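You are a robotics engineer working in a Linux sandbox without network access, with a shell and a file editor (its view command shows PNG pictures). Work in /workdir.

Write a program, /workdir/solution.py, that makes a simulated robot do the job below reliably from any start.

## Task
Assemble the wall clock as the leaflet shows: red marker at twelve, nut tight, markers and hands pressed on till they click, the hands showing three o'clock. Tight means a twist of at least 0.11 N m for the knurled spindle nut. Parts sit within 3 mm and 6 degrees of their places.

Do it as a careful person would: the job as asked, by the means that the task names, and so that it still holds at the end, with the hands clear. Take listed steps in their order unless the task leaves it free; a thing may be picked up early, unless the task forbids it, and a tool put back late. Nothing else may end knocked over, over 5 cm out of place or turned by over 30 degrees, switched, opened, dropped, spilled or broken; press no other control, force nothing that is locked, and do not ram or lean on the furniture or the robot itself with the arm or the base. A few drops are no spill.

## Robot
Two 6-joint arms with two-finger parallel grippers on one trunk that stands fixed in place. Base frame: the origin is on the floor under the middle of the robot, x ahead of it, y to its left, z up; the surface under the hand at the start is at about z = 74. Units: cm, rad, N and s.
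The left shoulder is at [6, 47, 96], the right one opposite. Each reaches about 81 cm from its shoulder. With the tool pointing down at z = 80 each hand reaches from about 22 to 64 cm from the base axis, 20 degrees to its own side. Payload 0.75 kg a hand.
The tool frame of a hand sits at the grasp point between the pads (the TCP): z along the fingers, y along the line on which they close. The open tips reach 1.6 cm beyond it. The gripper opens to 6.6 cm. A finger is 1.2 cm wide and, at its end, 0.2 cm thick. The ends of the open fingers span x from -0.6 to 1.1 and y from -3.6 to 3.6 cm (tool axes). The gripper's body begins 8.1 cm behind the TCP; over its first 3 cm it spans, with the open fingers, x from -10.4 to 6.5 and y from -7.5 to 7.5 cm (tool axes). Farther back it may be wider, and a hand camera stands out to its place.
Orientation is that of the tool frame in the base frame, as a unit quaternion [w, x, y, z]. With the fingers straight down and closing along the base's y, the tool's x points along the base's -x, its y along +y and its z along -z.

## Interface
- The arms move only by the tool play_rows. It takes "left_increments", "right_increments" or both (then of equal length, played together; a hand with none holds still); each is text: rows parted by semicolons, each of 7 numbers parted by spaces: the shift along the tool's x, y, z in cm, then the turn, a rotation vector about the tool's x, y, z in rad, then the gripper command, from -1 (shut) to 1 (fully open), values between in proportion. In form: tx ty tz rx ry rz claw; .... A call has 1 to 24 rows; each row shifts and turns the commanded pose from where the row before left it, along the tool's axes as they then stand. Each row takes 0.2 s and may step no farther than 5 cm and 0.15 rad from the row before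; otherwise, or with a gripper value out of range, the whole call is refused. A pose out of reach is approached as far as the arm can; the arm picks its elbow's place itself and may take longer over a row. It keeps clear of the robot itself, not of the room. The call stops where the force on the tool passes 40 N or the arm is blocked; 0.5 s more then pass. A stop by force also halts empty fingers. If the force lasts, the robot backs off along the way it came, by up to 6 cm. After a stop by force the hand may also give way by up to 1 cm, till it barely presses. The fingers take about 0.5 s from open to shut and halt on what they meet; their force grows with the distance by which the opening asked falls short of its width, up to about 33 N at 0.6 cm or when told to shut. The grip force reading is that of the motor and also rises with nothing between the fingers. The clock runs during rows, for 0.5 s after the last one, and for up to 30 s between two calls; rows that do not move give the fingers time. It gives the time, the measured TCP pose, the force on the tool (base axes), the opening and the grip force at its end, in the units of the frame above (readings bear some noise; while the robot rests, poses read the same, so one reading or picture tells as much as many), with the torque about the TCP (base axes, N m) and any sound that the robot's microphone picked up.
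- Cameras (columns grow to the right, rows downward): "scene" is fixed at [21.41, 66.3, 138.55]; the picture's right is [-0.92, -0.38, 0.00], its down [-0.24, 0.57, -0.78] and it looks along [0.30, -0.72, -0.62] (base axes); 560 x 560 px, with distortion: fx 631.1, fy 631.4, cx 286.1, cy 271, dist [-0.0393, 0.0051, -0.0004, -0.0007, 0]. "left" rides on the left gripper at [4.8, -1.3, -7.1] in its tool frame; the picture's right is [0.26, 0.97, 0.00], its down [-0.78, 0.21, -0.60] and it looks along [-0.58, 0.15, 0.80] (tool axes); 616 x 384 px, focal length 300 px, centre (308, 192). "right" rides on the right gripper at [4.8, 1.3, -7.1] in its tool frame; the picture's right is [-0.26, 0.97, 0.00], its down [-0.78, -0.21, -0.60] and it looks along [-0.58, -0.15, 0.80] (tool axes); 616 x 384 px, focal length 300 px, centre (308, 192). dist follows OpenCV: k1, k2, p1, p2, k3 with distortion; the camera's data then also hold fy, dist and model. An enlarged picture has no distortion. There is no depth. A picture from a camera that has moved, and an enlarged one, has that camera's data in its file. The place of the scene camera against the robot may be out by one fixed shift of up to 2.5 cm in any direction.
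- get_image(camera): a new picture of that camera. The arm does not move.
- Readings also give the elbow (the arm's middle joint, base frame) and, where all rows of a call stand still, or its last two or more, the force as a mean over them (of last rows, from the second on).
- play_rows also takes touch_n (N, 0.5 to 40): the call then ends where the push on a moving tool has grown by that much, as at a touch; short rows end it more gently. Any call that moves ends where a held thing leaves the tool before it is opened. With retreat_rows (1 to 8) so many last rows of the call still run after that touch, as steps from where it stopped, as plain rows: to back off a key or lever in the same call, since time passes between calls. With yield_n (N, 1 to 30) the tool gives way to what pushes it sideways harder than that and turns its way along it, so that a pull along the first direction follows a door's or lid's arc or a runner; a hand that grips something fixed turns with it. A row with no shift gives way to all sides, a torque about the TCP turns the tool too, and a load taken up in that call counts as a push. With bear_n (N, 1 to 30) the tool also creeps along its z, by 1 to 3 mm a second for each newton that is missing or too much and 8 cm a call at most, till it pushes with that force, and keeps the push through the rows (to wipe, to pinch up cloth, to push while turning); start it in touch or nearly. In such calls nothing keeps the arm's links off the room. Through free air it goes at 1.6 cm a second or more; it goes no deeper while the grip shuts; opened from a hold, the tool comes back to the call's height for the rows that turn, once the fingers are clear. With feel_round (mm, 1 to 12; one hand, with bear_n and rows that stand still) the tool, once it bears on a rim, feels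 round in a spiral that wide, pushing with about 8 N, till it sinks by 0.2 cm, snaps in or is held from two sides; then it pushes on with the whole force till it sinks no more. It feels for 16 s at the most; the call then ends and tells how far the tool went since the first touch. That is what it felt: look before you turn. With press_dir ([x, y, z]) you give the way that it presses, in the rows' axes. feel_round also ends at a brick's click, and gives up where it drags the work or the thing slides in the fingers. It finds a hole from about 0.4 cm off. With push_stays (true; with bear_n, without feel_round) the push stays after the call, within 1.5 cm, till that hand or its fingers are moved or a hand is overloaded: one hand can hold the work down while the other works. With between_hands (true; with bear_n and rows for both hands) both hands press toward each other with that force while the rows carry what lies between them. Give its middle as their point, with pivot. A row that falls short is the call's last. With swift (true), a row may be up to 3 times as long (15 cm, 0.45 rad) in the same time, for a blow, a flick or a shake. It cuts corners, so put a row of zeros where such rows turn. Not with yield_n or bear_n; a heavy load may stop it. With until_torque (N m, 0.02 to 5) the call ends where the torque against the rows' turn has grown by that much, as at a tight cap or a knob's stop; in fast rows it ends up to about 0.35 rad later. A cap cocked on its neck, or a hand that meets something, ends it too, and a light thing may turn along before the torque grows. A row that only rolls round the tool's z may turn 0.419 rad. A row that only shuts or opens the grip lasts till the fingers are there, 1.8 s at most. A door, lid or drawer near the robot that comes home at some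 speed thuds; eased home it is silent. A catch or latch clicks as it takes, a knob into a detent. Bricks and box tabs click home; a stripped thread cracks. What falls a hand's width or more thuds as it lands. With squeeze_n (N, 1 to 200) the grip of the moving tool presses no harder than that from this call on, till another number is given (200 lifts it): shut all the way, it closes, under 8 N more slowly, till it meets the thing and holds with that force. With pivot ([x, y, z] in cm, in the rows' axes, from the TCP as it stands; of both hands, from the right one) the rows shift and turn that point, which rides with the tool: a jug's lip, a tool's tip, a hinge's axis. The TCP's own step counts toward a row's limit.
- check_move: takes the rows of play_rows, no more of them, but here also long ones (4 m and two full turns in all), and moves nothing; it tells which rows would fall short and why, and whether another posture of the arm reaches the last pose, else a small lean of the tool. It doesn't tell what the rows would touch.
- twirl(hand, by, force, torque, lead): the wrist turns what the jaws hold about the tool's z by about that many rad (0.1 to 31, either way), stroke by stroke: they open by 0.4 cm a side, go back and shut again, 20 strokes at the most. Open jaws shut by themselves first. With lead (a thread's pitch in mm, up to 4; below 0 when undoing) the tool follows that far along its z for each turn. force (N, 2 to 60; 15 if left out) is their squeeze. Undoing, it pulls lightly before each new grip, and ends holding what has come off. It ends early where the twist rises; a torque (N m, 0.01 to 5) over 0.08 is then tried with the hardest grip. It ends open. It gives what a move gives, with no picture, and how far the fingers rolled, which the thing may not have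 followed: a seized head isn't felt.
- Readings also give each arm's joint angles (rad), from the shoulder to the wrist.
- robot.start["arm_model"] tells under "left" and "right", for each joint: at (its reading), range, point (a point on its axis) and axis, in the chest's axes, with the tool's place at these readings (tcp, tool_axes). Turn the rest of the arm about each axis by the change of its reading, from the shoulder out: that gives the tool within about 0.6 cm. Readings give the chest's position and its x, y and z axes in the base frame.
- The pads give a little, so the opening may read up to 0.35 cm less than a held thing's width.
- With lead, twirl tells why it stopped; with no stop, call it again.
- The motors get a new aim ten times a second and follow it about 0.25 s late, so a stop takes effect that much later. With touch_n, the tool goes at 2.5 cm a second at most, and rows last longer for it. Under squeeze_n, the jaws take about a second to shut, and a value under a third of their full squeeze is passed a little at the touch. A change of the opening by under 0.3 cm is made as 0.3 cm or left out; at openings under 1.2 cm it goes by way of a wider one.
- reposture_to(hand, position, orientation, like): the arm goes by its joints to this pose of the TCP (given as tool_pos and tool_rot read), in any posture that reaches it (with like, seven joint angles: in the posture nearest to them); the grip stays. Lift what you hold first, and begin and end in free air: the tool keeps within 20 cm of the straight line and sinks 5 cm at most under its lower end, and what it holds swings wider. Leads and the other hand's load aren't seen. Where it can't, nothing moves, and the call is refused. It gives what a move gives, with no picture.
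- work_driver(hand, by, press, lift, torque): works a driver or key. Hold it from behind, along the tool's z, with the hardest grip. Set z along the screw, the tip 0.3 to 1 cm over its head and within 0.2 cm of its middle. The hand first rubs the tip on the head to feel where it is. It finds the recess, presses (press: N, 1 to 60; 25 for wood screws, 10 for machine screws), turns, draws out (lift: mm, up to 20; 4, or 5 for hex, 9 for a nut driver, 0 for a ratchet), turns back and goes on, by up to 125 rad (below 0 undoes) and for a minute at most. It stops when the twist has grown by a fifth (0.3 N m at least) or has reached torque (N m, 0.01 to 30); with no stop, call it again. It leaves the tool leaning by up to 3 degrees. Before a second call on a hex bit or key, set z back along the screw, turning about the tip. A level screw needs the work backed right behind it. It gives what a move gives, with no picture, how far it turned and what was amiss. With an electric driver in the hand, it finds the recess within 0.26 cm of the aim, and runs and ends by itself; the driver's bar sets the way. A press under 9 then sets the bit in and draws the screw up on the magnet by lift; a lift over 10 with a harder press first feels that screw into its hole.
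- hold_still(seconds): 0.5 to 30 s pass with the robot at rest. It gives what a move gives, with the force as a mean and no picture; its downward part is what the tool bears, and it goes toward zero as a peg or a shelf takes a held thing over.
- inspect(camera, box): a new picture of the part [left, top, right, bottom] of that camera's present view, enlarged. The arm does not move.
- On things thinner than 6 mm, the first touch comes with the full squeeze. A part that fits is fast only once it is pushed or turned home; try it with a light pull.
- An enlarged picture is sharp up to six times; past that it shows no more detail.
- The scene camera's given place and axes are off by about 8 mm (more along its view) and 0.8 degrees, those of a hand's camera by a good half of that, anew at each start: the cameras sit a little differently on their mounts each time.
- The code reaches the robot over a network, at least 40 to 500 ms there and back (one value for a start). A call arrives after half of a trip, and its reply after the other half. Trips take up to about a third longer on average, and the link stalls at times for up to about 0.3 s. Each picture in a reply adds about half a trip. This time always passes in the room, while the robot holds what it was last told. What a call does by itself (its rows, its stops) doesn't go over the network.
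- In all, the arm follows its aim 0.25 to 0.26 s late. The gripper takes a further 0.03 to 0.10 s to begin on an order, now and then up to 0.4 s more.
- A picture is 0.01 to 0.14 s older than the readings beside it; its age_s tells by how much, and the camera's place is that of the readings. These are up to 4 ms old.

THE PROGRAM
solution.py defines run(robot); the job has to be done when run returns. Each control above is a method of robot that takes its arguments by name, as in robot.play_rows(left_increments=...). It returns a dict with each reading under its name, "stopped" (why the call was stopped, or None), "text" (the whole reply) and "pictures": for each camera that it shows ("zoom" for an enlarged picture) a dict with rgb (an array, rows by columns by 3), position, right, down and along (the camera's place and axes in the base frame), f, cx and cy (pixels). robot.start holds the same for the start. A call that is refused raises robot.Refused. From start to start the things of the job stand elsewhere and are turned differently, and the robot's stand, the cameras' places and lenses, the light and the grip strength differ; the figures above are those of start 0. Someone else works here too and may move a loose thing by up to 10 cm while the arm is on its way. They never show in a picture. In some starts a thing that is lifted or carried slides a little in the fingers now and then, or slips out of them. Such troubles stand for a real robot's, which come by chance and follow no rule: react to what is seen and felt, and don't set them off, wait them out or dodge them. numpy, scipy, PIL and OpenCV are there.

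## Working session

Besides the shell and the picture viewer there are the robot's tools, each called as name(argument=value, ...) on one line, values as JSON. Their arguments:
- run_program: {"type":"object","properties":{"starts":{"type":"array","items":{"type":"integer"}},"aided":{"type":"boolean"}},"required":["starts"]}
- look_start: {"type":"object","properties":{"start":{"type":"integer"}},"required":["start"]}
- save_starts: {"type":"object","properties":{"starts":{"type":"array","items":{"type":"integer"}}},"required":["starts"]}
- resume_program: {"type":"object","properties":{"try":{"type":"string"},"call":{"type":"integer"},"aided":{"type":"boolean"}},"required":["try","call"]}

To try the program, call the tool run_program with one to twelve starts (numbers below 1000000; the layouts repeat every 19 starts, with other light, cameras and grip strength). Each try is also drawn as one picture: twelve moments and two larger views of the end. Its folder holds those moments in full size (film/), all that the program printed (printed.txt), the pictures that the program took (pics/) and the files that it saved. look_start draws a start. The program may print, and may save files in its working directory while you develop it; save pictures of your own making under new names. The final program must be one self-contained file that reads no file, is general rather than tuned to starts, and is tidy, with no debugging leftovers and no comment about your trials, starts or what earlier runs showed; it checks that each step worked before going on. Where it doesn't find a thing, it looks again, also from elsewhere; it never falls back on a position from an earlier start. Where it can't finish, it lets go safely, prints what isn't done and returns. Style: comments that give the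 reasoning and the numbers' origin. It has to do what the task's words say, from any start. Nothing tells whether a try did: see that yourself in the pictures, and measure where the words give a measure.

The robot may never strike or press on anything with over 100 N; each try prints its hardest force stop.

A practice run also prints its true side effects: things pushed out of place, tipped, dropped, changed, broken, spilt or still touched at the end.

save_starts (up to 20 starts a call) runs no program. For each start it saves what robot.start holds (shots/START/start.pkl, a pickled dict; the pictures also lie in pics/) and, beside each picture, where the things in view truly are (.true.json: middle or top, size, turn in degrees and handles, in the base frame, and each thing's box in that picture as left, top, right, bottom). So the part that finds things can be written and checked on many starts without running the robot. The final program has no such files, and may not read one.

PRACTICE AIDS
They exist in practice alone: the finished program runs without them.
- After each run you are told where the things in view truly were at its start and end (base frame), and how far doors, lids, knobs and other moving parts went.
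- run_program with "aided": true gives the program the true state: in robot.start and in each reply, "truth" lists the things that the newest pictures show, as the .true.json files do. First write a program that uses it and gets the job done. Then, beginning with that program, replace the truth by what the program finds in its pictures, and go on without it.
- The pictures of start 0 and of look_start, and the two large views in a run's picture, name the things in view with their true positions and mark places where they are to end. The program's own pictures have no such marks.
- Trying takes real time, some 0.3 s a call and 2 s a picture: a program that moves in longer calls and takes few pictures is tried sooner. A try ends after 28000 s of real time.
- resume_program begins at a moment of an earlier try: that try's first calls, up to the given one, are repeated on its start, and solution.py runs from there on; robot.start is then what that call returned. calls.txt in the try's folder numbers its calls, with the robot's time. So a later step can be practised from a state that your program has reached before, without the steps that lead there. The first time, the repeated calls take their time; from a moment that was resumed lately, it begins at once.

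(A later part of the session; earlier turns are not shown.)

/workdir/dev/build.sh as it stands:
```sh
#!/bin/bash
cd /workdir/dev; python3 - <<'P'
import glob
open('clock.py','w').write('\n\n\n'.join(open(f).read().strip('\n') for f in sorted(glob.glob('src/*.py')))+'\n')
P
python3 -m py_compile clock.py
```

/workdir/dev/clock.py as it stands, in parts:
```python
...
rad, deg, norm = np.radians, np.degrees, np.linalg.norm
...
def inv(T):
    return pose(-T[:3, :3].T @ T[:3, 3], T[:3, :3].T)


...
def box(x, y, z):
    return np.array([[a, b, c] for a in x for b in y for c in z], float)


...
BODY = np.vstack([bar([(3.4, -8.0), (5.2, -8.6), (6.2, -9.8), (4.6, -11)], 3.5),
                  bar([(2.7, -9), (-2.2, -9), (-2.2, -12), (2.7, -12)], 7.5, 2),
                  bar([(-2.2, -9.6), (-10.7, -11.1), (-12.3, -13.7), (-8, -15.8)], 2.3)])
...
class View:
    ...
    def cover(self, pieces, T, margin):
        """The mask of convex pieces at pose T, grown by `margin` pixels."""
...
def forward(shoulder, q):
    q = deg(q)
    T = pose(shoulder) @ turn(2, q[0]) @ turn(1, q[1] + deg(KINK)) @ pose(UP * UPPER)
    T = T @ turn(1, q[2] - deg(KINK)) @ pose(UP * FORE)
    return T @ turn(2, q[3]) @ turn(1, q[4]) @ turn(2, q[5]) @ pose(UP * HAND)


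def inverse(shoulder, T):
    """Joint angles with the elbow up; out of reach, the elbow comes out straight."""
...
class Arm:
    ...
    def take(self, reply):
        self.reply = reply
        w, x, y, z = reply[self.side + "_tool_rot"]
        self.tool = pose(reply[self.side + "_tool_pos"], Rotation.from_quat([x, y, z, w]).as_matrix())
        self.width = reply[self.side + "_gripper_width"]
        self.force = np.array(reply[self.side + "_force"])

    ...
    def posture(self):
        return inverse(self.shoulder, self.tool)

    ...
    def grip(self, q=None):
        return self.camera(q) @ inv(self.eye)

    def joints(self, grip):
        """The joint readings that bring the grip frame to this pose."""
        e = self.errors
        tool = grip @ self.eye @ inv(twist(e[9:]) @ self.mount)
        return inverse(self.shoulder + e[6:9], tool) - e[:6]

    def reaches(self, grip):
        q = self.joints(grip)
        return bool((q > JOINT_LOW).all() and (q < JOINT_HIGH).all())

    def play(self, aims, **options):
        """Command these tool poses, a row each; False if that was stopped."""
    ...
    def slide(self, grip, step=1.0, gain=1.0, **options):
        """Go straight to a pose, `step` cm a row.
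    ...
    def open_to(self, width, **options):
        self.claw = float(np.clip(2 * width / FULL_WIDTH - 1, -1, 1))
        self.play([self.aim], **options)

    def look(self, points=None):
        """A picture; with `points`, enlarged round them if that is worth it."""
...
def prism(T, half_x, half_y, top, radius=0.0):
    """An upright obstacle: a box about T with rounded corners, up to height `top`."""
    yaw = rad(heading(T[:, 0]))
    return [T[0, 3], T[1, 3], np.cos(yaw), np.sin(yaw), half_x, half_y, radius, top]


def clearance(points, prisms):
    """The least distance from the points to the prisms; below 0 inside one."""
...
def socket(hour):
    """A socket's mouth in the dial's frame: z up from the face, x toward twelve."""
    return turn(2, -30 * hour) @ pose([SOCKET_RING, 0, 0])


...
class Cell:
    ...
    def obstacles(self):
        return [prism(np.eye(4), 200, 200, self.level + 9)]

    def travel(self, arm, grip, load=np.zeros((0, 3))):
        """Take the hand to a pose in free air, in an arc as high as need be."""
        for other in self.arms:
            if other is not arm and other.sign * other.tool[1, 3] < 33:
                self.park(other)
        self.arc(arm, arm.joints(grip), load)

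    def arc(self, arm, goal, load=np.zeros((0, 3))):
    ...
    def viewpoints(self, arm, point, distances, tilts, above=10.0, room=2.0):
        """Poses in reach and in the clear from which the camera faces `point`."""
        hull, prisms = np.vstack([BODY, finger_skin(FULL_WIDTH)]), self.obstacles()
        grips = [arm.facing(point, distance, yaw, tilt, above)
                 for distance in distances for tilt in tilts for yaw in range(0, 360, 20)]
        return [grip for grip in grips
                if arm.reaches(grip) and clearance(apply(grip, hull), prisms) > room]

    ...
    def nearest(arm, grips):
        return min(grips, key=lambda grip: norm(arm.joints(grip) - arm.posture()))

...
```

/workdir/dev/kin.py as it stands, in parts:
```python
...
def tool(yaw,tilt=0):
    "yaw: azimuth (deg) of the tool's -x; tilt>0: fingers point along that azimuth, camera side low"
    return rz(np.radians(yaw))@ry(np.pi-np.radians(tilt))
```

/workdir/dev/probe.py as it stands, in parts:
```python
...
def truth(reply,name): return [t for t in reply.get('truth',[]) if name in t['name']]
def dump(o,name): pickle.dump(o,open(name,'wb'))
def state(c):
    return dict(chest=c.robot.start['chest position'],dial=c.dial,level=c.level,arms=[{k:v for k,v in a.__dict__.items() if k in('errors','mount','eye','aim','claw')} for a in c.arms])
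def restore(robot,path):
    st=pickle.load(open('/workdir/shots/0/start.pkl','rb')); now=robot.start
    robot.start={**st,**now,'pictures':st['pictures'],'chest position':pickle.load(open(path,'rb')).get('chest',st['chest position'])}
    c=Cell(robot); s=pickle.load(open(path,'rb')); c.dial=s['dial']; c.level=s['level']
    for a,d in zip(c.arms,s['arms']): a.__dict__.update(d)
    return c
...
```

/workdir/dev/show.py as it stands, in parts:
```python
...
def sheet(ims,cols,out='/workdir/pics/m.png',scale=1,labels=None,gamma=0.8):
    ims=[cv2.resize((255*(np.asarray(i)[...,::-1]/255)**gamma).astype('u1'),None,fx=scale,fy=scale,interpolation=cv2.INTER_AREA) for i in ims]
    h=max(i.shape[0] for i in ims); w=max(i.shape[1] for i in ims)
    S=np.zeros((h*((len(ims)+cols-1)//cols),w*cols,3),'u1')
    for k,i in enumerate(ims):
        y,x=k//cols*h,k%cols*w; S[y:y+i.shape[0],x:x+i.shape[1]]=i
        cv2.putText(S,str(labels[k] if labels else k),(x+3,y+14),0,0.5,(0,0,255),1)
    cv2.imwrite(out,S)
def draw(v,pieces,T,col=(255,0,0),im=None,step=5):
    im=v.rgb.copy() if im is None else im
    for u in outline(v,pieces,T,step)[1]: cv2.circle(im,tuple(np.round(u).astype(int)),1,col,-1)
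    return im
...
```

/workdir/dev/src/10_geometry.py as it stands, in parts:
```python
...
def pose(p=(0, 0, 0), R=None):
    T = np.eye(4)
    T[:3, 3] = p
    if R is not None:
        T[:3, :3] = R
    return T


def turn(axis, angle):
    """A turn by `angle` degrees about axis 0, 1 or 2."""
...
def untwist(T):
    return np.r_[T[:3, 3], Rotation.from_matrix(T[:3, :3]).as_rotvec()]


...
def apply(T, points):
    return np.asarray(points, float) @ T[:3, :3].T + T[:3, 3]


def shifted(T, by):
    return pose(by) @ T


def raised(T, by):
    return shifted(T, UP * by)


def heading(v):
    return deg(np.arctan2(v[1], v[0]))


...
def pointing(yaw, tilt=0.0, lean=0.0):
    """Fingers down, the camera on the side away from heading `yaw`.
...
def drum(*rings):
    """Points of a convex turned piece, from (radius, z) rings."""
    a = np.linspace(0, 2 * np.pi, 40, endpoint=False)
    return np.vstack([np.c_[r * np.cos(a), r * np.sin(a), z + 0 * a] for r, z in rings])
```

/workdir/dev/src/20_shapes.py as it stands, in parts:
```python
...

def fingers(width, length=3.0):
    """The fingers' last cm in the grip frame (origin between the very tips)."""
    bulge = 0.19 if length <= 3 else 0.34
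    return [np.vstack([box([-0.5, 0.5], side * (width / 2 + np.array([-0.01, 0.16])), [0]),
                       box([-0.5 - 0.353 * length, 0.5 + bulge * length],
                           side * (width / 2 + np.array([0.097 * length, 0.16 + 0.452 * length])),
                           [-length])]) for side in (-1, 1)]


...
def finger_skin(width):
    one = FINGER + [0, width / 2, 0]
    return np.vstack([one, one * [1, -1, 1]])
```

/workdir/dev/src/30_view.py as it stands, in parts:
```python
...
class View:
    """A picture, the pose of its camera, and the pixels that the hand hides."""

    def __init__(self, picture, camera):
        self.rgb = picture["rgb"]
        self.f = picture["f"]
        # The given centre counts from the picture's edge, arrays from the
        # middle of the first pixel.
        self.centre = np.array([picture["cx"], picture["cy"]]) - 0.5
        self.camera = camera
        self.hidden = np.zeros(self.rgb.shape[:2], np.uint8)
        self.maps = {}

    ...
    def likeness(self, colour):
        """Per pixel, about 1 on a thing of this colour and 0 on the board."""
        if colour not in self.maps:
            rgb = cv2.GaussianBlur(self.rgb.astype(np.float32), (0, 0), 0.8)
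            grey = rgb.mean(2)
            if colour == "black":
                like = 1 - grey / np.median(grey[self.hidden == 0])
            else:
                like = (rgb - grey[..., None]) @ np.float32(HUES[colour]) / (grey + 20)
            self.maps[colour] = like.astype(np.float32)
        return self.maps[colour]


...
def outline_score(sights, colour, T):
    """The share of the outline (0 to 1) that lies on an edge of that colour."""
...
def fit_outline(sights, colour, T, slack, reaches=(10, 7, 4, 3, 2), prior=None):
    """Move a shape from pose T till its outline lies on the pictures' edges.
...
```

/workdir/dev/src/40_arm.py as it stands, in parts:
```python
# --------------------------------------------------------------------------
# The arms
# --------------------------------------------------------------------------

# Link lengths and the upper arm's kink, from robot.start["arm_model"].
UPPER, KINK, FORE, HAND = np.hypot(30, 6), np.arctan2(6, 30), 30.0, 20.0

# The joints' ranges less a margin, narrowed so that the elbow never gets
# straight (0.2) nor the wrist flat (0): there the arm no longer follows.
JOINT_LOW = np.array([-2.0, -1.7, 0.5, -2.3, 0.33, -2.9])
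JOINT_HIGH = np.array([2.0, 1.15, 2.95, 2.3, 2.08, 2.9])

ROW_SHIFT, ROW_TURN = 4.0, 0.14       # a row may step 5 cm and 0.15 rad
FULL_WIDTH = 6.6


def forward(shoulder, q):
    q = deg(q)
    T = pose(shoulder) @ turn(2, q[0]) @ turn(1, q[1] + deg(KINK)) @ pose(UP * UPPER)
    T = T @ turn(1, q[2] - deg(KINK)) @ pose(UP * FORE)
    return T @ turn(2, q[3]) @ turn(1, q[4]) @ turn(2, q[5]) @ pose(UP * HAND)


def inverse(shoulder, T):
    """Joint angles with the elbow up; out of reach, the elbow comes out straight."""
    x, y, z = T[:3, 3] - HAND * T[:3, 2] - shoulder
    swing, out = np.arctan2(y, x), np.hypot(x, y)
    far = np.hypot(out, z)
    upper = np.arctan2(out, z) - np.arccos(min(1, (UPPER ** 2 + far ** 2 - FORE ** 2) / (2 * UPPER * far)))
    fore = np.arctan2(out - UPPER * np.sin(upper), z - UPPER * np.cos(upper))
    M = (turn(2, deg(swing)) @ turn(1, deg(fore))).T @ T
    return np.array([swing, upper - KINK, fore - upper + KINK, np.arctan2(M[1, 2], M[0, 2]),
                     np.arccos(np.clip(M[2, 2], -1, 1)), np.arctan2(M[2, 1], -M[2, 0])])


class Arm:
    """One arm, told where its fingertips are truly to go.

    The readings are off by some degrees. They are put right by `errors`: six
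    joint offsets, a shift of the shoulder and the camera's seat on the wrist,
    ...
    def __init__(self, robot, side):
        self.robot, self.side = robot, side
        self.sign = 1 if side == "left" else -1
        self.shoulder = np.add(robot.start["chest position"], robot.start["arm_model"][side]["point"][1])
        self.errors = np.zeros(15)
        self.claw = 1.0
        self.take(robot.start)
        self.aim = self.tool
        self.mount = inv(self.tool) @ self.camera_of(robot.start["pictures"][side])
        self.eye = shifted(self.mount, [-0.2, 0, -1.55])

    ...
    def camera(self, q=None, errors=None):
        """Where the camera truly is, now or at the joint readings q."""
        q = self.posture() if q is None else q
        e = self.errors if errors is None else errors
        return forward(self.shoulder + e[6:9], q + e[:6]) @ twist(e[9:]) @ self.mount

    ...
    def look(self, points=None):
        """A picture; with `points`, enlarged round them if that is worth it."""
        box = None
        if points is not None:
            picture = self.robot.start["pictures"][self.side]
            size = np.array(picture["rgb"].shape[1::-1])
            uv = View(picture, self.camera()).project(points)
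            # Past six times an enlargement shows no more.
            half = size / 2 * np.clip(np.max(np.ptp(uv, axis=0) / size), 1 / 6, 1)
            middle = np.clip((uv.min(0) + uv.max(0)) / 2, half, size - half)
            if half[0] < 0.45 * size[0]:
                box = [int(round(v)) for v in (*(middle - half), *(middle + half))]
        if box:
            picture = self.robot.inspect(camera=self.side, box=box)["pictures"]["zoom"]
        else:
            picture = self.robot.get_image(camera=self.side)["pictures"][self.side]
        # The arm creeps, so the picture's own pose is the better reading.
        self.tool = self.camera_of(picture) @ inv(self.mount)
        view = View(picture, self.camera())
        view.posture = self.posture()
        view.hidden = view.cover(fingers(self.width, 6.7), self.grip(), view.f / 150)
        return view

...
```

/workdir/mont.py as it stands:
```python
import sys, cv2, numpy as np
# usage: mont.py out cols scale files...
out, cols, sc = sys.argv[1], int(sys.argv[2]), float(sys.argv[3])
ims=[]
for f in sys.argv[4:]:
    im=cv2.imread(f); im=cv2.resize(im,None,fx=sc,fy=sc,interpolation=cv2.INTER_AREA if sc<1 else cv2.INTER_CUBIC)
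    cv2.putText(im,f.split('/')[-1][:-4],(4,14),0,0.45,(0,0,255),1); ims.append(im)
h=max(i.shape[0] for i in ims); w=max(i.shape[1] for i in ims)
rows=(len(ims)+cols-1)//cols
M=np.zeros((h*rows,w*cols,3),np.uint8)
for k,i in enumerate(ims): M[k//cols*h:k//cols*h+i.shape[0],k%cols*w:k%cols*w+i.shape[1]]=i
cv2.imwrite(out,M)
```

```bash
cd /workdir/dev; python3 - <<'P'
s=open('src/20_shapes.py').read()
a=s.index('def fingers(')
s='''# --------------------------------------------------------------------------
# Shapes, as convex pieces; all measured in enlarged pictures
# --------------------------------------------------------------------------

DIAL_RADIUS, DIAL_HEIGHT, SOCKET_RING = 11.0, 2.6, 9.0

# Hue (degrees from red) and saturation of the parts under white light.
HUES = {"red": (0, 0.75), "orange": (22, 0.68), "brass": (41, 0.53), "yellow": (49, 0.65),
        "green": (128, 0.43), "teal": (178, 0.5), "blue": (-135, 0.62), "wood": (34, 0.18)}
EDGE = 0.15                   # a clear edge: this fall in likeness within two pixels


def block(*rings):
    """Points of a convex square piece, from (half width, z) rings."""
    return np.vstack([box([-half, half], [-half, half], [z]) for half, z in rings])


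def blade(*stations):
    """Points of a clock hand's blade, from (x, half width) stations."""
    return np.vstack([box([x], [-half, half], [0.1, 0.25]) for x, half in stations])


# A marker's origin is under its head, that of the others under the middle of
# the hole; z is up when fitted, and the hands point along x.
SHAPES = {
    "round": [drum((0.75, 0), (0.8, 0.05), (0.8, 1.25), (0.65, 1.4)),
              drum((0.3, -1.0), (0.39, -0.9), (0.39, 0))],
    "square": [block((0.8, 0), (0.9, 0.1), (0.9, 1.33), (0.83, 1.4)),
               block((0.4, -1.0), (0.49, -0.9), (0.49, 0))],
    "rosette": [drum((2.2, 0), (2.2, 0.7), (2.1, 0.8))],
    "nut": [drum((1.08, 0), (1.18, 0.1), (1.18, 0.85), (1.08, 0.95))],
    "hour hand": [drum((0.7, 0), (0.7, 0.9)), blade((0, 0.46), (4.2, 0.3), (5.0, 0.01)),
                  blade((-1.9, 0.35), (0, 0.35))],
    "minute hand": [drum((0.7, 0), (0.7, 1.1), (0.6, 1.2)), blade((0, 0.36), (6.8, 0.24), (7.6, 0.01)),
                    blade((-2.0, 0.27), (0, 0.27))],
}


'''+s[a:]
open('src/20_shapes.py','w').write(s)
s=open('src/30_view.py').read()
s=s.replace('''    def __init__(self, picture, camera):
        self.rgb = picture["rgb"]
''','''    def __init__(self, picture, camera, white=1.0):
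        self.rgb, self.white = picture["rgb"], white
''').replace('''self.rgb.astype(np.float32), (0, 0), 0.8)''','''np.float32(self.rgb / self.white), (0, 0), 0.8)''').replace('''                like = (rgb - grey[..., None]) @ np.float32(HUES[colour]) / (grey + 20)
''','''                hue, saturation = HUES[colour]
                tint = rgb @ (np.array([2, -1, -1]) / 6 ** 0.5 + 1j * np.array([0, 1, -1]) / 2 ** 0.5)
                tint *= np.exp(-1j * rad(hue)) / (grey + 20) / saturation
                like = np.maximum(tint.real - 1.5 * np.abs(tint.imag), 0)
''')
open('src/30_view.py','w').write(s)
s=open('src/40_arm.py').read()
s=s.replace("view = View(picture, self.camera())","view = View(picture, self.camera(), self.white)").replace('''        self.eye = shifted(''','''        # The brightest third of the first picture is mostly the white table.
        rgb = robot.start["pictures"][side]["rgb"].astype(float)
        light = rgb[rgb.mean(2) > np.percentile(rgb.mean(2), 70)]
        self.white = np.median(light / light.mean(1, keepdims=True), axis=0)
        self.eye = shifted(''')
open('src/40_arm.py','w').write(s)
P
sed -i "s/'errors','mount'/'white','errors','mount'/" probe.py
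./build.sh; python3 - <<'P'
import sys; sys.path.insert(0,'/workdir/dev')
from show import *
O=pickle.load(open('/workdir/runs/011_start0/out.pkl','rb')); S=pickle.load(open('/workdir/runs/009_start0/state.pkl','rb')); D=S['dial'].pose; lv=D[2,3]-2.6
V=[o[2] for o in O]; P=[o[1] for o in O]
for v in V: v.white=np.array([1.03,1,0.97])
def at(k,z,yaw=0,d=(0,0,0)): return pose([*P[k][:2],lv+z])@turn(2,yaw)
ims=[]
for ks,kind,col,T in (([0,1],'round','black',at(0,.8,29)@turn(1,-90)@pose([0,0,-.2])@turn(2,0)),([2,3],'square','yellow',at(2,1.5,-1)),([4,5],'round','black',at(4,1.5)),([6,7],'nut','brass',at(6,1)),([8,9],'rosette','orange',at(8,1)),
   ([10,11],'square','blue',at(10,.9,-143)@turn(1,-90)@pose([0,0,-.2])),([12,13],'hour hand','black',at(12,1,-56)@pose([-1.5,0,0])),([14,15,16],'minute hand','teal',at(14,1,-66)@pose([-2.8,0,0]))):
    if ks[0]==0: T=at(0,.8,209)@turn(1,90)@pose([0,0,-.2])
    s=[(V[k],SHAPES[kind]) for k in ks]; t=time.time()
    F=fit_outline(s,col,T,[.5,.5,.5,5,5,10],(25,15,10,6,4,3,2))
    print(kind,'z %.2f'%(F[2,3]-lv),F[:2,3]-T[:2,3],deg(untwist(F@inv(T))[3:]),'score %.2f'%outline_score(s,col,F),'%.2f'%(time.time()-t),[ (fit_outline([x],col,F,[.5,.5,.5,5,5,10])-F)[:3,3] for x in s])
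    ims+=[draw(V[k],SHAPES[kind],F) for k in ks]
sheet(ims,5,scale=.62)
P
```

```text
round z 0.79 [-0.   -0.12] [ 0.03  0.79 -0.36] score 0.81 0.04 [array([ 0.01, -0.  , -0.01]), array([-0.02, -0.01,  0.03])]
square z 1.44 [-0.03 -0.05] [1.57 0.57 0.42] score 0.98 0.04 [array([ 0.02, -0.03,  0.12]), array([-0.02, -0.02,  0.03])]
round z 1.50 [ 0.02 -0.07] [0.51 0.68 0.56] score 0.90 0.03 [array([-0.02,  0.01, -0.03]), array([ 0.03,  0.01, -0.05])]
nut z 1.05 [-0.06 -0.11] [-2.55  6.43 -0.98] score 0.94 0.03 [array([0.04, 0.01, 0.21]), array([ 0.11,  0.04, -0.14])]
rosette z 0.91 [ 0.04 -0.06] [ 0.38  1.27 -0.93] score 1.00 0.04 [array([ 0.  , -0.01,  0.03]), array([-0.  ,  0.01,  0.  ])]
square z 0.98 [-0.02 -0.1 ] [-0.4   0.97  0.67] score 0.99 0.04 [array([0.  , 0.  , 0.02]), array([ 0.03,  0.01, -0.04])]
hour hand z 0.88 [0.02 0.04] [ 1.34 -1.24  0.54] score 0.95 0.03 [array([-0.01, -0.01,  0.15]), array([-0.02, -0.04,  0.06])]
minute hand z 0.93 [-0.02 -0.01] [0.03 0.16 0.43] score 1.00 0.06 [array([ 0.  ,  0.01, -0.05]), array([ 0.02,  0.01, -0.05]), array([-0.02,  0.13, -0.08])]
```

View /workdir/pics/m.png

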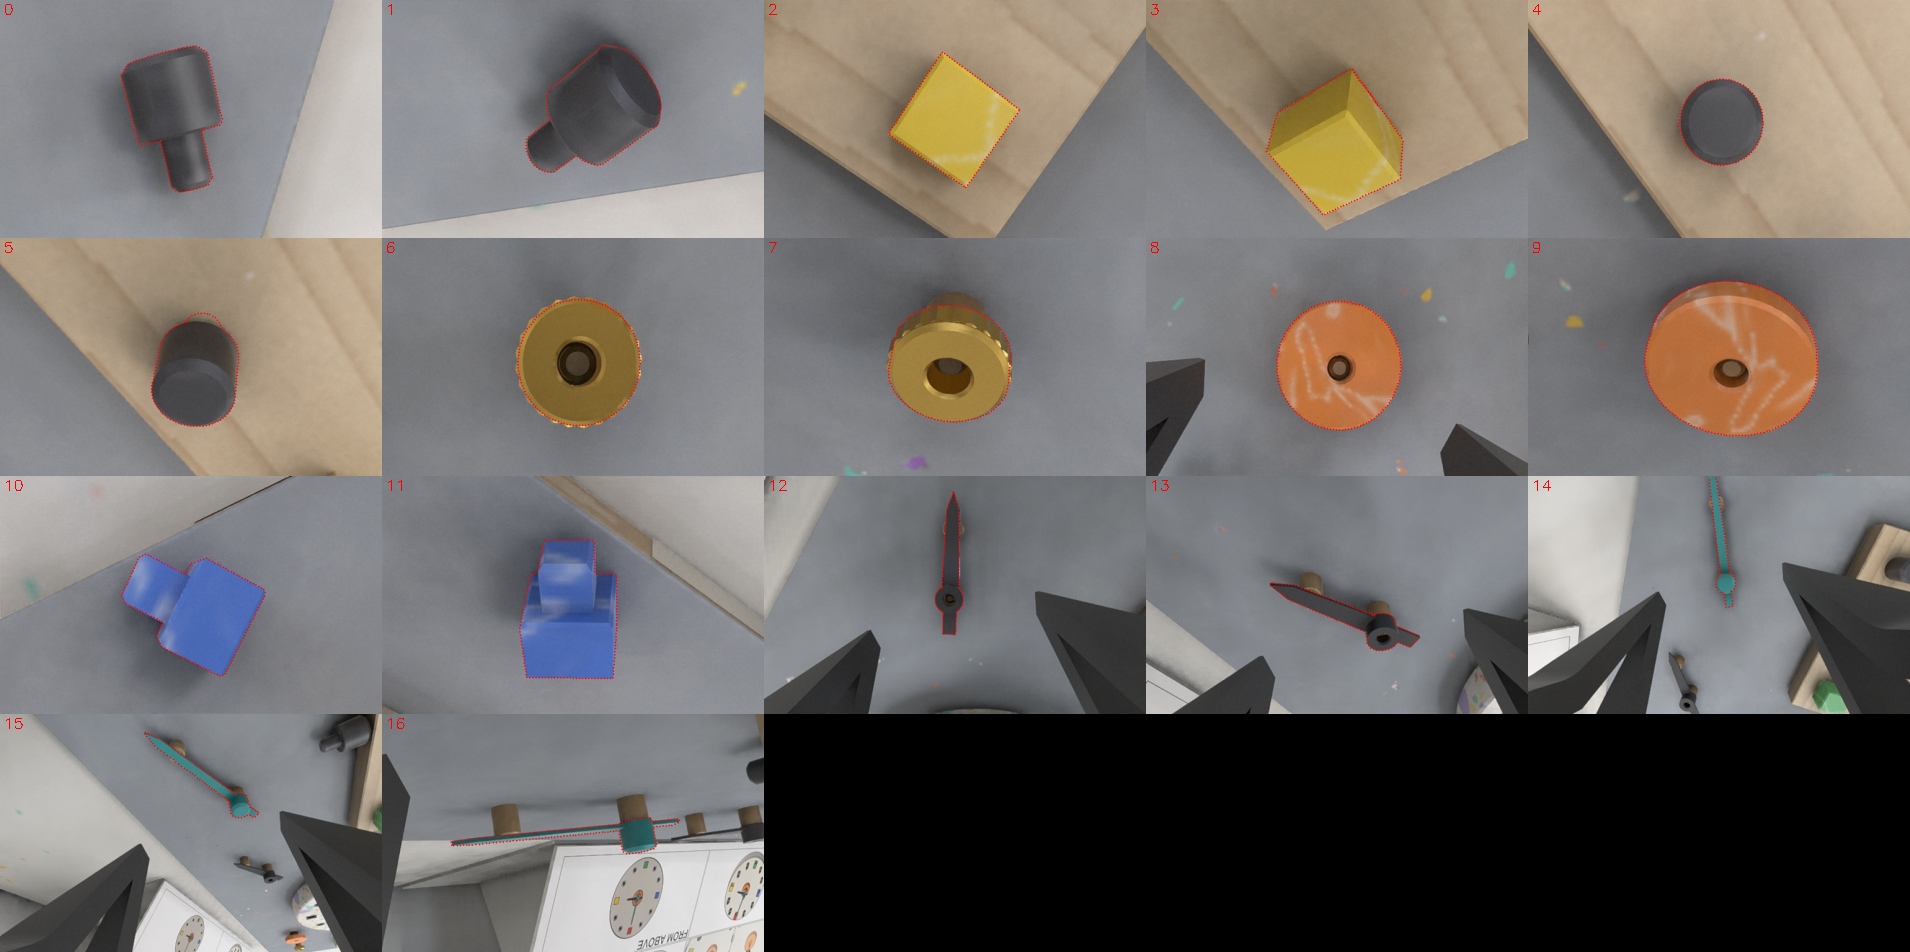

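```bash
cd /workdir; cat >> dev/probe.py <<'P'
PICS=[]
def say(a,tag,G=None):
    r=a.reply; g=a.grip(); ex=[l for l in r['text'].split('\n') if not l.startswith(('left','right','time','chest')) and l.strip()]
    e='' if G is None else 'err %s %s'%((g-G)[:3,3]*10,deg(untwist(g@inv(G))[3:]).round(1))
    print(tag,e,'lag',(a.aim-a.tool)[:3,3],'F',a.force,'w',a.width,r[a.side+'_grip_force'],r['stopped'] or '',ex or '')
def best(c,a,pairs,width=3.0):
    "pairs: lists of poses that all must be ok"
    hull=np.vstack([BODY,finger_skin(width)]); P=c.obstacles(); out=[]
    for Gs in pairs:
        if all(a.reaches(g) and a.reaches(raised(g,3)) for g in Gs):
            q=np.array([a.joints(g) for g in Gs]); cl=min(clearance(apply(g,hull),P) for g in Gs)
            if cl>0.05: out.append((min(q[:,2].min(),0.9)+min(q[:,4].min(),0.8)-0.05*np.abs(q[:,5]).max(),Gs,cl))
    o=max(out,key=lambda o:o[0]); print('plan',len(out),[a.joints(g) for g in o[1]],'cl %.2f'%o[2]); return o[1]
def locate(c,a,kind,col,T,tilt=-22):
    p=T[:3,3]; c.travel(a,c.nearest(a,c.viewpoints(a,p,[15,18],[tilt,0,15],15)))
    v=a.look(apply(T,np.vstack(SHAPES[kind])*1.5)); F=fit_outline([(v,SHAPES[kind])],col,T,[.5,.5,.08,1,1,10],(30,20,10,6,4,3,2))
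    print('located',(F-T)[:3,3],'%.2f'%outline_score([(v,SHAPES[kind])],col,F)); return F
def descend(a,G,hs,tag='',**k):
    for h in hs:
        a.slide(raised(G,h),0.5,**k); say(a,f'{tag} h{h}',raised(G,h))
def inhand(a,kind,col,H):
    T=a.grip()@inv(H); v=a.look(apply(T,np.vstack(SHAPES[kind])*1.5)); v.camera=a.eye
    v.hidden=v.cover(fingers(a.width,3),np.eye(4),3)
    s=[(v,SHAPES[kind])]; F=fit_outline(s,col,inv(H),[.3,.03,.3,1,10,1],(20,10,6,4,3,2)); PICS.append((v,kind,inv(H),F))
    print('inhand',(F-inv(H))[:3,3],deg(untwist(F@H)[3:]),'%.2f'%outline_score(s,col,F)); return inv(F)
def look_dial(c,a):
    v=a.look(); T=c.dial.locate(v)
    if T is None: print('dial lost')
    else: print('dial',(T-c.dial.pose)[:3,3],deg(untwist(T@inv(c.dial.pose))[3:]),c.dial.debug); c.dial.pose=T
def start0(robot):
    import json
    c=restore(robot,'/workdir/runs/009_start0/state.pkl'); c.level=c.dial.pose[2,3]-2.6
    P=[prism(np.eye(4),200,200,c.level),prism(c.dial.pose,0,0,c.level+2.6,11),prism(c.dial.pose,0,0,c.level+6.3,0.5)]
    P+=[prism(pose([48.9,23,0]),4.7,7.2,c.level+1.5),prism(pose([48.5,-29.6,0]),4.7,7.2,c.level+1.5),prism(pose([51.7,23.1,0]),.9,.9,c.level+2.9)]
    c.obstacles=lambda:P
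    return c
P
cat > solution.py <<'P'
import sys; sys.path.insert(0,'/workdir/dev')
from probe import *
def run(robot):
    c=start0(robot); L,R=c.arms; a=L; lv=c.level
    for n,(T,hour) in enumerate(((pose([51.6,17.9,lv+1.5]),8),(pose([46.1,31.9,lv+.8])@turn(2,209)@turn(1,90)@pose([0,0,-.2]),7),(pose([50.5,8.5,lv+.8])@turn(2,103)@turn(1,90)@pose([0,0,-.2]),10))):
        if n==2: break
        T=locate(c,a,'round','black',T); mid=apply(T,[0,0,.85])
        if n==0: Gs=[pose(mid)@pointing(y,t)@pose([0,0,.35]) for y in range(0,360,20) for t in (15,)]
        else: Gs=[pose(mid)@pointing(heading(T[:,2])+y,t)@pose([0,0,.35]) for y,t in ((0,-41),(180,49))]
        S=c.dial.pose@socket(hour)
        G,P=best(c,a,[(g,S@turn(2,s)@inv(T)@g) for g in Gs for s in range(0,360,15)]); H=inv(T)@G; spin=inv(S)@P@inv(H)
        a.open_to(3.0); c.travel(a,raised(G,4)); descend(a,G,(2.2,1.0,0.4,0),'pick')
        a.open_to(0); say(a,'shut',G); a.slide(raised(G,4)); say(a,'up'); H=inhand(a,'round','black',H)
        c.travel(a,raised(S@spin@H,5)); look_dial(c,a); H=inhand(a,'round','black',H); S=c.dial.pose@socket(hour); P=S@spin@H
        descend(a,P,(3,2,1.5,1.2,0.8,0.4,0),'put'); PICS.append((a.look(),))
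        for k in range(8):
            a.play([raised(a.aim,-.25),raised(a.aim,-.5)]); say(a,'press',P)
            if 'click' in a.reply['text']: break
        PICS.append((a.look(),))
        a.play([raised(a.aim,.5*k)]); say(a,'ease',P); a.open_to(3); say(a,'open',P); a.slide(raised(P,5)); look_dial(c,a); PICS.append((a.look(),))
        print([ (t['centre'],t['tilt'],t['foot_top_z']) for t in truth(robot.get_image(camera='left'),'round')])
    dump(PICS,'pics.pkl')
P
```

```text
(no output)
```

resume_program(try="runs/009_start0", call=80, aided=true)

```text
start 0: the program crashed; ended at 185 s after 39 calls; force stops 0; side effects: none; picture: runs/012_start0/film.png
truly, at the start (base frame, cm): terrazzo clock dial middle [49.3, -5.9, 78.0], turned -91.0 degrees; centre rosette middle [61.9, 10.0, 76.3], turned -91.0 degrees; round hour marker middle [41.8, 10.1, 75.7], turned -31.0 degrees; round hour marker middle [46.0, 31.8, 75.7], turned 119.0 degrees; yellow square hour marker middle [51.6, 23.0, 76.6], turned -91.0 degrees; round hour marker middle [50.4, 8.4, 75.7], turned 13.0 degrees; round hour marker middle [51.5, 17.8, 76.6], turned -91.0 degrees; green square hour marker middle [51.1, -24.4, 76.6], turned -91.0 degrees; round hour marker middle [41.1, -21.5, 75.7], turned -43.0 degrees; round hour marker middle [40.0, -28.5, 75.7], turned -66.0 degrees; blue square hour marker middle [37.9, 17.8, 75.8], turned -143.0 degrees; round hour marker middle [54.4, -31.9, 75.7], turned -90.0 degrees; round hour marker middle [51.0, -34.8, 76.6], turned -91.0 degrees; red square hour marker middle [42.0, -37.3, 75.8], turned -66.0 degrees; knurled spindle nut middle [62.0, 18.5, 76.4], turned -91.0 degrees; short hour hand middle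 [62.5, -20.3, 76.3], turned -56.0 degrees
truly, at the end (base frame, cm): terrazzo clock dial middle [49.3, -5.9, 78.0], turned -91.0 degrees; round hour marker middle [41.8, 10.1, 75.7], turned -31.0 degrees; round hour marker middle [46.0, 31.8, 75.7], turned 119.0 degrees; yellow square hour marker middle [51.6, 23.0, 76.6], turned -91.0 degrees; round hour marker middle [50.4, 8.4, 75.7], turned 13.0 degrees; round hour marker middle [44.8, 1.0, 78.3], turned -177.0 degrees; green square hour marker middle [51.1, -24.4, 76.6], turned -91.0 degrees; round hour marker middle [41.1, -21.5, 75.7], turned -43.0 degrees; round hour marker middle [40.0, -28.5, 75.7], turned -66.0 degrees; blue square hour marker middle [37.9, 17.8, 75.8], turned -143.0 degrees; round hour marker middle [54.4, -31.9, 75.7], turned -90.0 degrees; round hour marker middle [51.0, -34.8, 76.6], turned -91.0 degrees; red square hour marker middle [42.0, -37.3, 75.8], turned -66.0 degrees; short hour hand middle [62.5, -20.3, 76.3], turned -56.0 degrees; long minute hand middle [62.7, -33.1, 76.5], turned -156.0 degrees; clock work board middle [53.3, -5.9, 75.2], turned -91.0 degrees
.   0.8] w 1.45 32.4  
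put h1.2 err [-1.31 -0.08 -7.18] [ 0.2  0.1 -0.2] lag [-0.04  0.11  0.88] F [ 15.5 -17.8   0. ] w 1.43 33.0  
put h0.8 err [-1.32 -0.13 -3.19] [0.  0.1 0.1] lag [0.09 0.13 1.2 ] F [ 14.3 -15.6  -0.5] w 1.43 32.5  
put h0.4 err [-1.42 -0.03  0.81] [0.  0.1 0. ] lag [0.23 0.13 1.11] F [ 1.8 -1.9 -3.8] w 1.43 33.1  
put h0 err [-0.31 -0.34  8.1 ] [0.  0.1 0.2] lag [0.27 0.16 0.3 ] F [-7.9  7.7 -0.7] w 1.43 33.0  
press err [ 0.76 -1.46  9.29] [-0.3 -0.2  0.2] lag [ 0.17  0.26 -0.32] F [-9.6  9.9  1. ] w 1.43 33.2  
press err [ 2.47 -2.92  9.38] [-0.8 -0.7  0.1] lag [ 0.01  0.39 -0.83] F [ 5.2 -8.4 12.2] w 1.43 32.9  
press err [ 2.91 -3.51  9.17] [-1.1 -0.9  0. ] lag [-0.03  0.44 -1.31] F [ 6.2 -6.3 14.6] w 1.45 32.7  
press err [ 3.53 -4.78  9.15] [-1.3 -1.   0. ] lag [-0.09  0.56 -1.81] F [ 1.6 -4.7 15.1] w 1.45 32.6  
press err [ 4.49 -5.7   9.04] [-1.7 -1.3 -0. ] lag [-0.18  0.64 -2.3 ] F [-1.3 -0.3 17.2] w 1.45 32.9  
press err [ 5.03 -8.14  8.61] [-2.2 -1.5 -0. ] lag [-0.23  0.87 -2.76] F [-2.4 -1.  17.5] w 1.45 33.0  
press err [  5.73 -11.25   7.19] [-2.8 -2.  -0.2] lag [-0.29  1.16 -3.12] F [ 1.6 -6.1 20.4] w 1.45 33.0  
press err [  6.34 -12.72   6.38] [-3.1 -2.1 -0.2] lag [-0.35  1.3  -3.54] F [ 1.5 -5.8 21.6] w 1.45 32.9  
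ease err [ 0.88 -1.93  8.67] [-0.5 -0.3  0.1] lag [ 0.16  0.3  -0.26] F [-9.7 11.6 -0.3] w 1.45 32.5  
open err [ 1.78 -1.62  8.37] [-0.5 -0.3  0.1] lag [ 0.07  0.27 -0.23] F [ 1.6 -2.7  1.3] w 2.94 0.1  
dial [0.   0.01 0.01] [-0.   -0.03 -0.02] (np.int64(225), np.float64(0.18359469366755482))
[([41.8, 10.1, 75.7], 90, [74.7, 76.6]), ([50.4, 8.4, 75.7], 90, [74.7, 76.6]), ([44.8, 1.0, 78.3], 90, [77.4, 79.2]), ([41.1, -21.5, 75.7], 90, [74.7, 76.6]), ([40.0, -28.5, 75.7], 90, [74.7, 76.6])]
located [ 0.07 -0.07 -0.05] 0.86
Traceback (most recent call last):
  File "solution.py", line 11, in run
    G,P=best(c,a,[(g,S@turn(2,s)@inv(T)@g) for g in Gs for s in range(0,360,15)]); H=inv(T)@G; spin=inv(S)@P@inv(H)
        ~~~~^^^^^^^^^^^^^^^^^^^^^^^^^^^^^^^^^^^^^^^^^^^^^^^^^^^^^^^^^^^^^^^^^^^^^
  File "/workdir/dev/probe.py", line 34, in best
    o=max(out,key=lambda o:o[0]); print('plan',len(out),[a.joints(g) for g in o[1]],'cl %.2f'%o[2]); return o[1]
ValueError: max() iterable argument is empty
```

```bash
cd /workdir; head -22 runs/012_start0/printed.txt
```

```text
located [0.04 0.01 0.01] 0.76
plan 204 [array([-0.61,  0.74,  1.41,  0.17,  0.81, -0.83]), array([-0.8 ,  0.89,  1.06, -0.2 ,  0.98,  0.55])] cl 0.39
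pick h2.2 err [ 2.23 -1.83  3.77] [-0.6 -0.6  0.1] lag [-0.24  0.15 -0.67] F [0.3 0.3 2.5] w 2.99 0.1  
pick h1.0 err [-2.04 -0.19 -2.88] [ 0.3  0.4 -0.1] lag [-0.05  0.18 -0.39] F [-3.5  1.1  2.8] w 2.99 0.0  
pick h0.4 err [ 0.39 -1.08  1.47] [ 0.1 -0.3 -0.1] lag [-0.08  0.29 -0.53] F [ 0.4 -0.2  1.6] w 2.99 0.2  
pick h0 err [-0.14 -0.88  0.04] [ 0.1 -0.  -0.2] lag [-0.06  0.38 -0.53] F [-1.  -1.   2.7] w 2.99 0.1  
shut err [-0.66 -0.63 -0.57] [ 0.2  0.1 -0.2] lag [-0.01  0.36 -0.47] F [-2.3  2.3  2.3] w 1.45 33.2  
up  lag [0.69 0.02 1.87] F [ 1.7 -2.1 -4.7] w 1.45 32.3  
inhand [-0.42  0.    0.19] [  0.1  -12.04  -0.02] 0.77
dial [-0.02 -0.01 -0.02] [-0.03  0.07 -0.02] (np.int64(194), np.float64(0.23520661891637226))
inhand [ 0.06 -0.02 -0.19] [ 1.3  -3.56 -0.02] 1.00
put h3 err [-0.58  0.7  -1.62] [-0.3  0.  -0.1] lag [-0.05  0.   -0.3 ] F [-10.1  12.5   0.2] w 1.45 33.6  
put h2 err [ 0.87 -0.45  1.11] [ 0.2  0.1 -0.1] lag [-0.13  0.05 -0.41] F [-10.7  12.8  -0.1] w 1.45 32.8  
put h1.5 err [ 0.19 -0.28 -5.69] [ 0.3  0.2 -0.1] lag [-0.16  0.09  0.16] F [ 5.7 -6.   0.8] w 1.45 32.4  
put h1.2 err [-1.31 -0.08 -7.18] [ 0.2  0.1 -0.2] lag [-0.04  0.11  0.88] F [ 15.5 -17.8   0. ] w 1.43 33.0  
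put h0.8 err [-1.32 -0.13 -3.19] [0.  0.1 0.1] lag [0.09 0.13 1.2 ] F [ 14.3 -15.6  -0.5] w 1.43 32.5  
put h0.4 err [-1.42 -0.03  0.81] [0.  0.1 0. ] lag [0.23 0.13 1.11] F [ 1.8 -1.9 -3.8] w 1.43 33.1  
put h0 err [-0.31 -0.34  8.1 ] [0.  0.1 0.2] lag [0.27 0.16 0.3 ] F [-7.9  7.7 -0.7] w 1.43 33.0  
press err [ 0.76 -1.46  9.29] [-0.3 -0.2  0.2] lag [ 0.17  0.26 -0.32] F [-9.6  9.9  1. ] w 1.43 33.2  
press err [ 2.47 -2.92  9.38] [-0.8 -0.7  0.1] lag [ 0.01  0.39 -0.83] F [ 5.2 -8.4 12.2] w 1.43 32.9  
press err [ 2.91 -3.51  9.17] [-1.1 -0.9  0. ] lag [-0.03  0.44 -1.31] F [ 6.2 -6.3 14.6] w 1.45 32.7  
press err [ 3.53 -4.78  9.15] [-1.3 -1.   0. ] lag [-0.09  0.56 -1.81] F [ 1.6 -4.7 15.1] w 1.45 32.6  
```

```bash
cd /workdir; ls runs/012_start0/pics/*.png; python3 mont.py pics/m.png 3 1 $(ls runs/012_start0/pics/*.png | tail -9 | head -8)
```

```text
runs/012_start0/pics/104_zoom.png
runs/012_start0/pics/115_zoom.png
runs/012_start0/pics/117_left.png
runs/012_start0/pics/118_zoom.png
runs/012_start0/pics/127_left.png
runs/012_start0/pics/137_left.png
runs/012_start0/pics/142_left.png
runs/012_start0/pics/143_left.png
runs/012_start0/pics/144_left.png
runs/012_start0/pics/146_zoom.png
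```

View /workdir/pics/m.png

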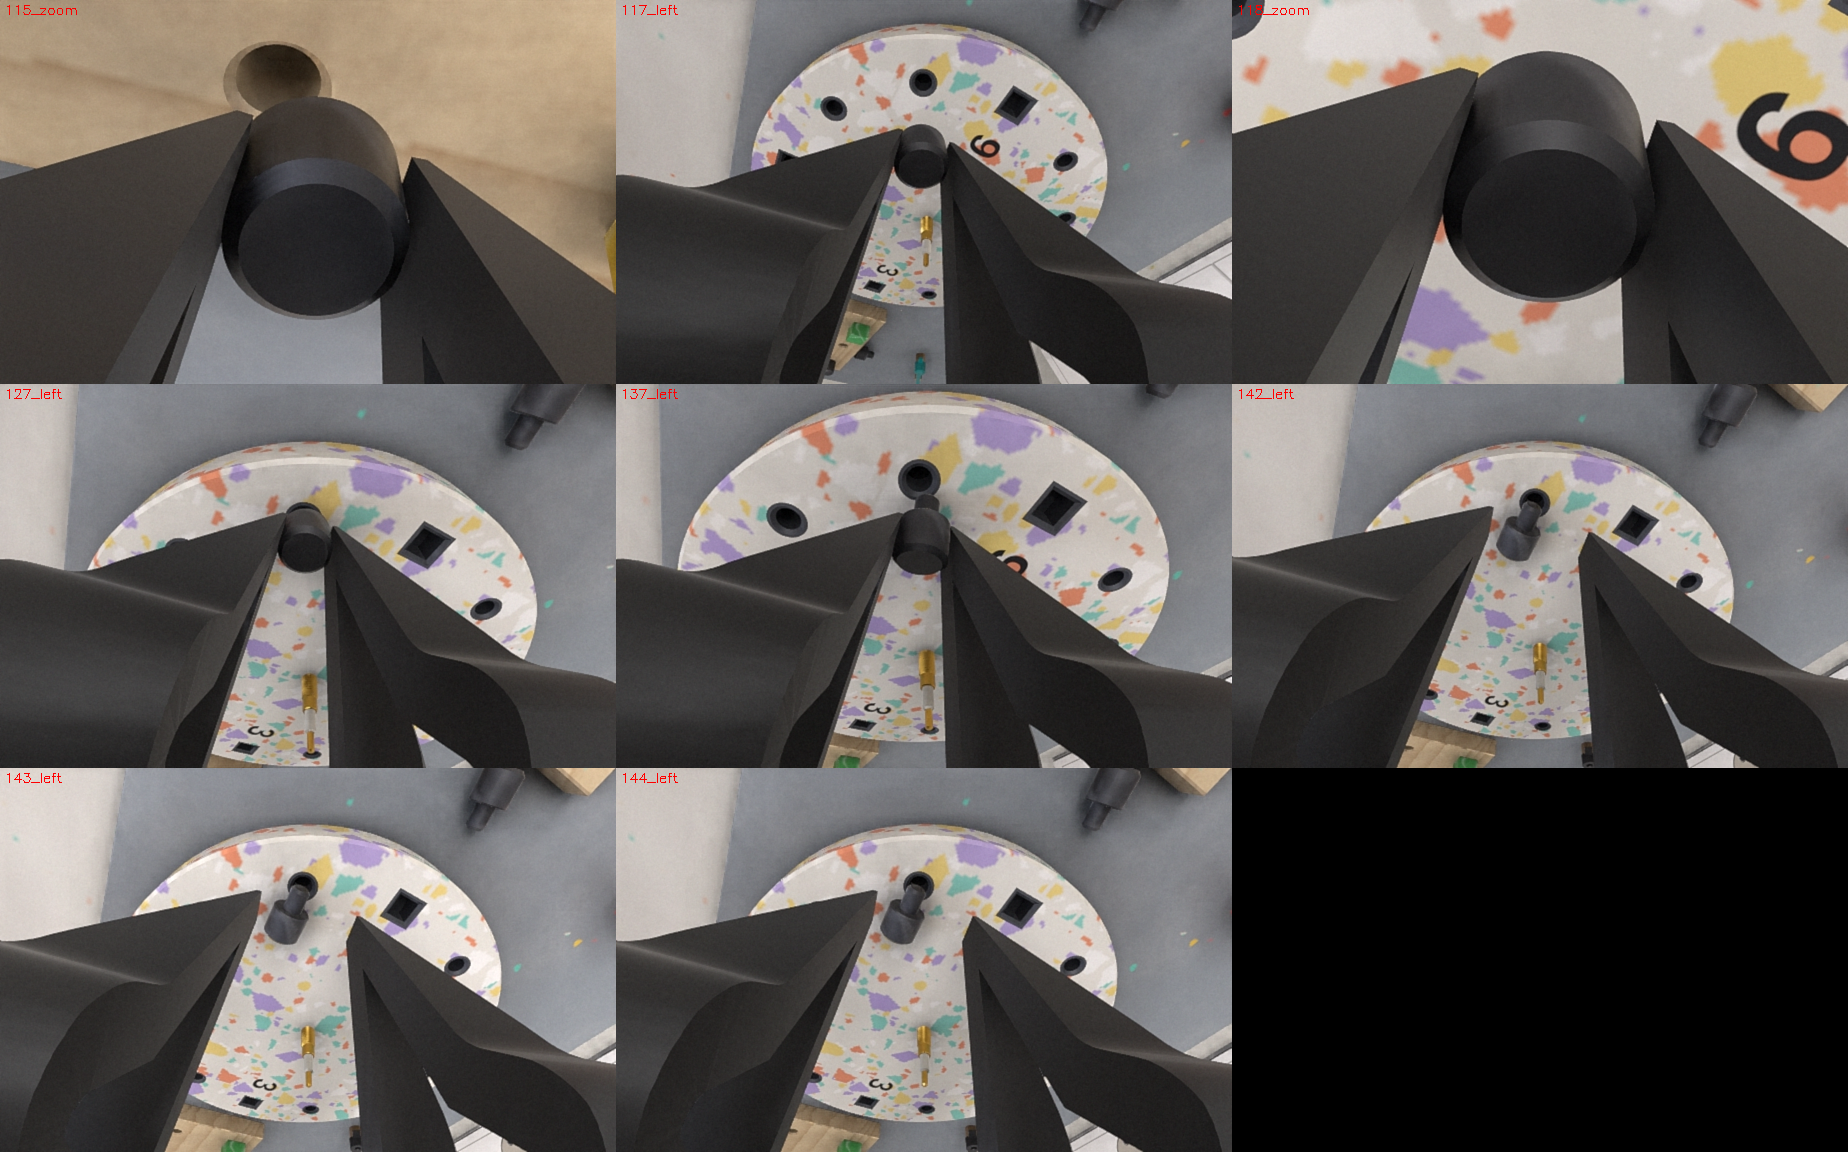

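```bash
cd /workdir; cat >> dev/probe.py <<'P'
def jac(a,q):
    T=forward(a.shoulder,q); J=np.zeros((6,6))
    for j in range(6):
        d=np.zeros(6); d[j]=1e-5; T2=forward(a.shoulder,q+d); J[:3,j]=(T2-T)[:3,3]/1e-5/100; J[3:,j]=untwist(T2@inv(T))[3:]/1e-5
    return J
REC=[]
def rec(a,tag=''):
    q=a.posture(); r=a.reply; F=r.get(a.side+'_mean force',r[a.side+'_force'])
    REC.append(dict(tag=tag,t=r['time'],qc=inverse(a.shoulder,a.aim),q=q,qr=np.delete(r[a.side+'_joint angles'],2),tau=jac(a,q).T@np.r_[r[a.side+'_force'],r[a.side+'_wrist_torque']],p=a.tool[:3,3],aim=a.aim[:3,3],F=a.force))
P
cat >> dev/show.py <<'P'
def plot(series,w=620,h=300,title=''):
    im=np.full((h,w,3),255,'u1'); X=np.concatenate([s[0] for s in series]); Y=np.concatenate([s[1] for s in series])
    x0,x1,y0,y1=X.min(),X.max()+1e-9,Y.min(),Y.max()+1e-9
    f=lambda x,y:np.c_[40+(w-50)*(np.array(x)-x0)/(x1-x0),h-20-(h-40)*(np.array(y)-y0)/(y1-y0)].round().astype('i4')
    if y0<0<y1: cv2.polylines(im,[f([x0,x1],[0,0])],False,(200,200,200))
    for s,col in zip(series,[(0,0,255),(255,0,0),(0,150,0),(0,0,0),(200,0,200),(0,200,200)]*9):
        P=f(*s); cv2.polylines(im,[P],False,col,1,cv2.LINE_AA)
        for p in P: cv2.circle(im,tuple(p),2,col,-1)
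    for t,p in (('%.3g'%y1,(0,28)),('%.3g'%y0,(0,h-20)),('%.3g'%x0,(40,h-4)),('%.3g'%x1,(w-45,h-4)),(title,(100,12))): cv2.putText(im,t,p,0,0.42,(0,0,0),1,cv2.LINE_AA)
    return im
P
cat > solution.py <<'P'
import sys; sys.path.insert(0,'/workdir/dev')
from probe import *
def run(robot):
    c=start0(robot); L,R=c.arms; a=L; lv=c.level
    q0=np.array([-0.7,0.75,1.1,-0.2,0.98,0.55]); c.arc(a,q0)
    for j,st in ((1,.002),(2,.003),(0,.003),(4,.005),(3,.008),(5,.008)):
        for k in list(range(1,16))+list(range(14,-6,-1))+list(range(-4,6)):
            q=q0.copy(); q[j]+=k*st; a.play([forward(a.shoulder,q)]); rec(a,j)
        q0=q
    for k in range(3):
        q0[1]+=.02; q0[2]-=0.02*(k-1); a.play([forward(a.shoulder,q0)]); rec(a,6)
        for i in range(8): a.take(robot.hold_still(seconds=1)); rec(a,6)
    dump(REC,'rec.pkl')
P
```

```text
(no output)
```

resume_program(try="runs/009_start0", call=80, aided=true)

```text
start 0: the program ran to its end; ended at 443 s after 298 calls; force stops 0; side effects: none; picture: runs/013_start0/film.png
truly, at the start (base frame, cm): terrazzo clock dial middle [49.3, -5.9, 78.0], turned -91.0 degrees; centre rosette middle [61.9, 10.0, 76.3], turned -91.0 degrees; round hour marker middle [41.8, 10.1, 75.7], turned -31.0 degrees; round hour marker middle [46.0, 31.8, 75.7], turned 119.0 degrees; yellow square hour marker middle [51.6, 23.0, 76.6], turned -91.0 degrees; round hour marker middle [50.4, 8.4, 75.7], turned 13.0 degrees; round hour marker middle [51.5, 17.8, 76.6], turned -91.0 degrees; green square hour marker middle [51.1, -24.4, 76.6], turned -91.0 degrees; round hour marker middle [41.1, -21.5, 75.7], turned -43.0 degrees; round hour marker middle [40.0, -28.5, 75.7], turned -66.0 degrees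; blue square hour marker middle [37.9, 17.8, 75.8], turned -143.0 degrees; round hour marker middle [54.4, -31.9, 75.7], turned -90.0 degrees; round hour marker middle [51.0, -34.8, 76.6], turned -91.0 degrees; red square hour marker middle [42.0, -37.3, 75.8], turned -66.0 degrees; knurled spindle nut middle [62.0, 18.5, 76.4], turned -91.0 degrees; short hour hand middle [62.5, -20.3, 76.3], turned -56.0 degrees
truly, at the end (base frame, cm): terrazzo clock dial middle [49.3, -5.9, 78.0], turned -91.0 degrees; centre rosette middle [61.9, 10.0, 76.3], turned -91.0 degrees; round hour marker middle [41.8, 10.1, 75.7], turned -31.0 degrees; round hour marker middle [46.0, 31.8, 75.7], turned 119.0 degrees; yellow square hour marker middle [51.6, 23.0, 76.6], turned -91.0 degrees; round hour marker middle [50.4, 8.4, 75.7], turned 13.0 degrees; round hour marker middle [51.5, 17.8, 76.6], turned -91.0 degrees; green square hour marker middle [51.1, -24.4, 76.6], turned -91.0 degrees; round hour marker middle [41.1, -21.5, 75.7], turned -43.0 degrees; round hour marker middle [40.0, -28.5, 75.7], turned -66.0 degrees; blue square hour marker middle [37.9, 17.8, 75.8], turned -143.0 degrees; round hour marker middle [51.0, -34.8, 76.6], turned -91.0 degrees; red square hour marker middle [42.0, -37.3, 75.8], turned -66.0 degrees; knurled spindle nut middle [62.0, 18.5, 76.4], turned -91.0 degrees; long minute hand middle [62.7, -33.1, 76.5], turned -156.0 degrees; clock work board middle [53.3, -5.9, 75.2], turned -91.0 degrees
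```

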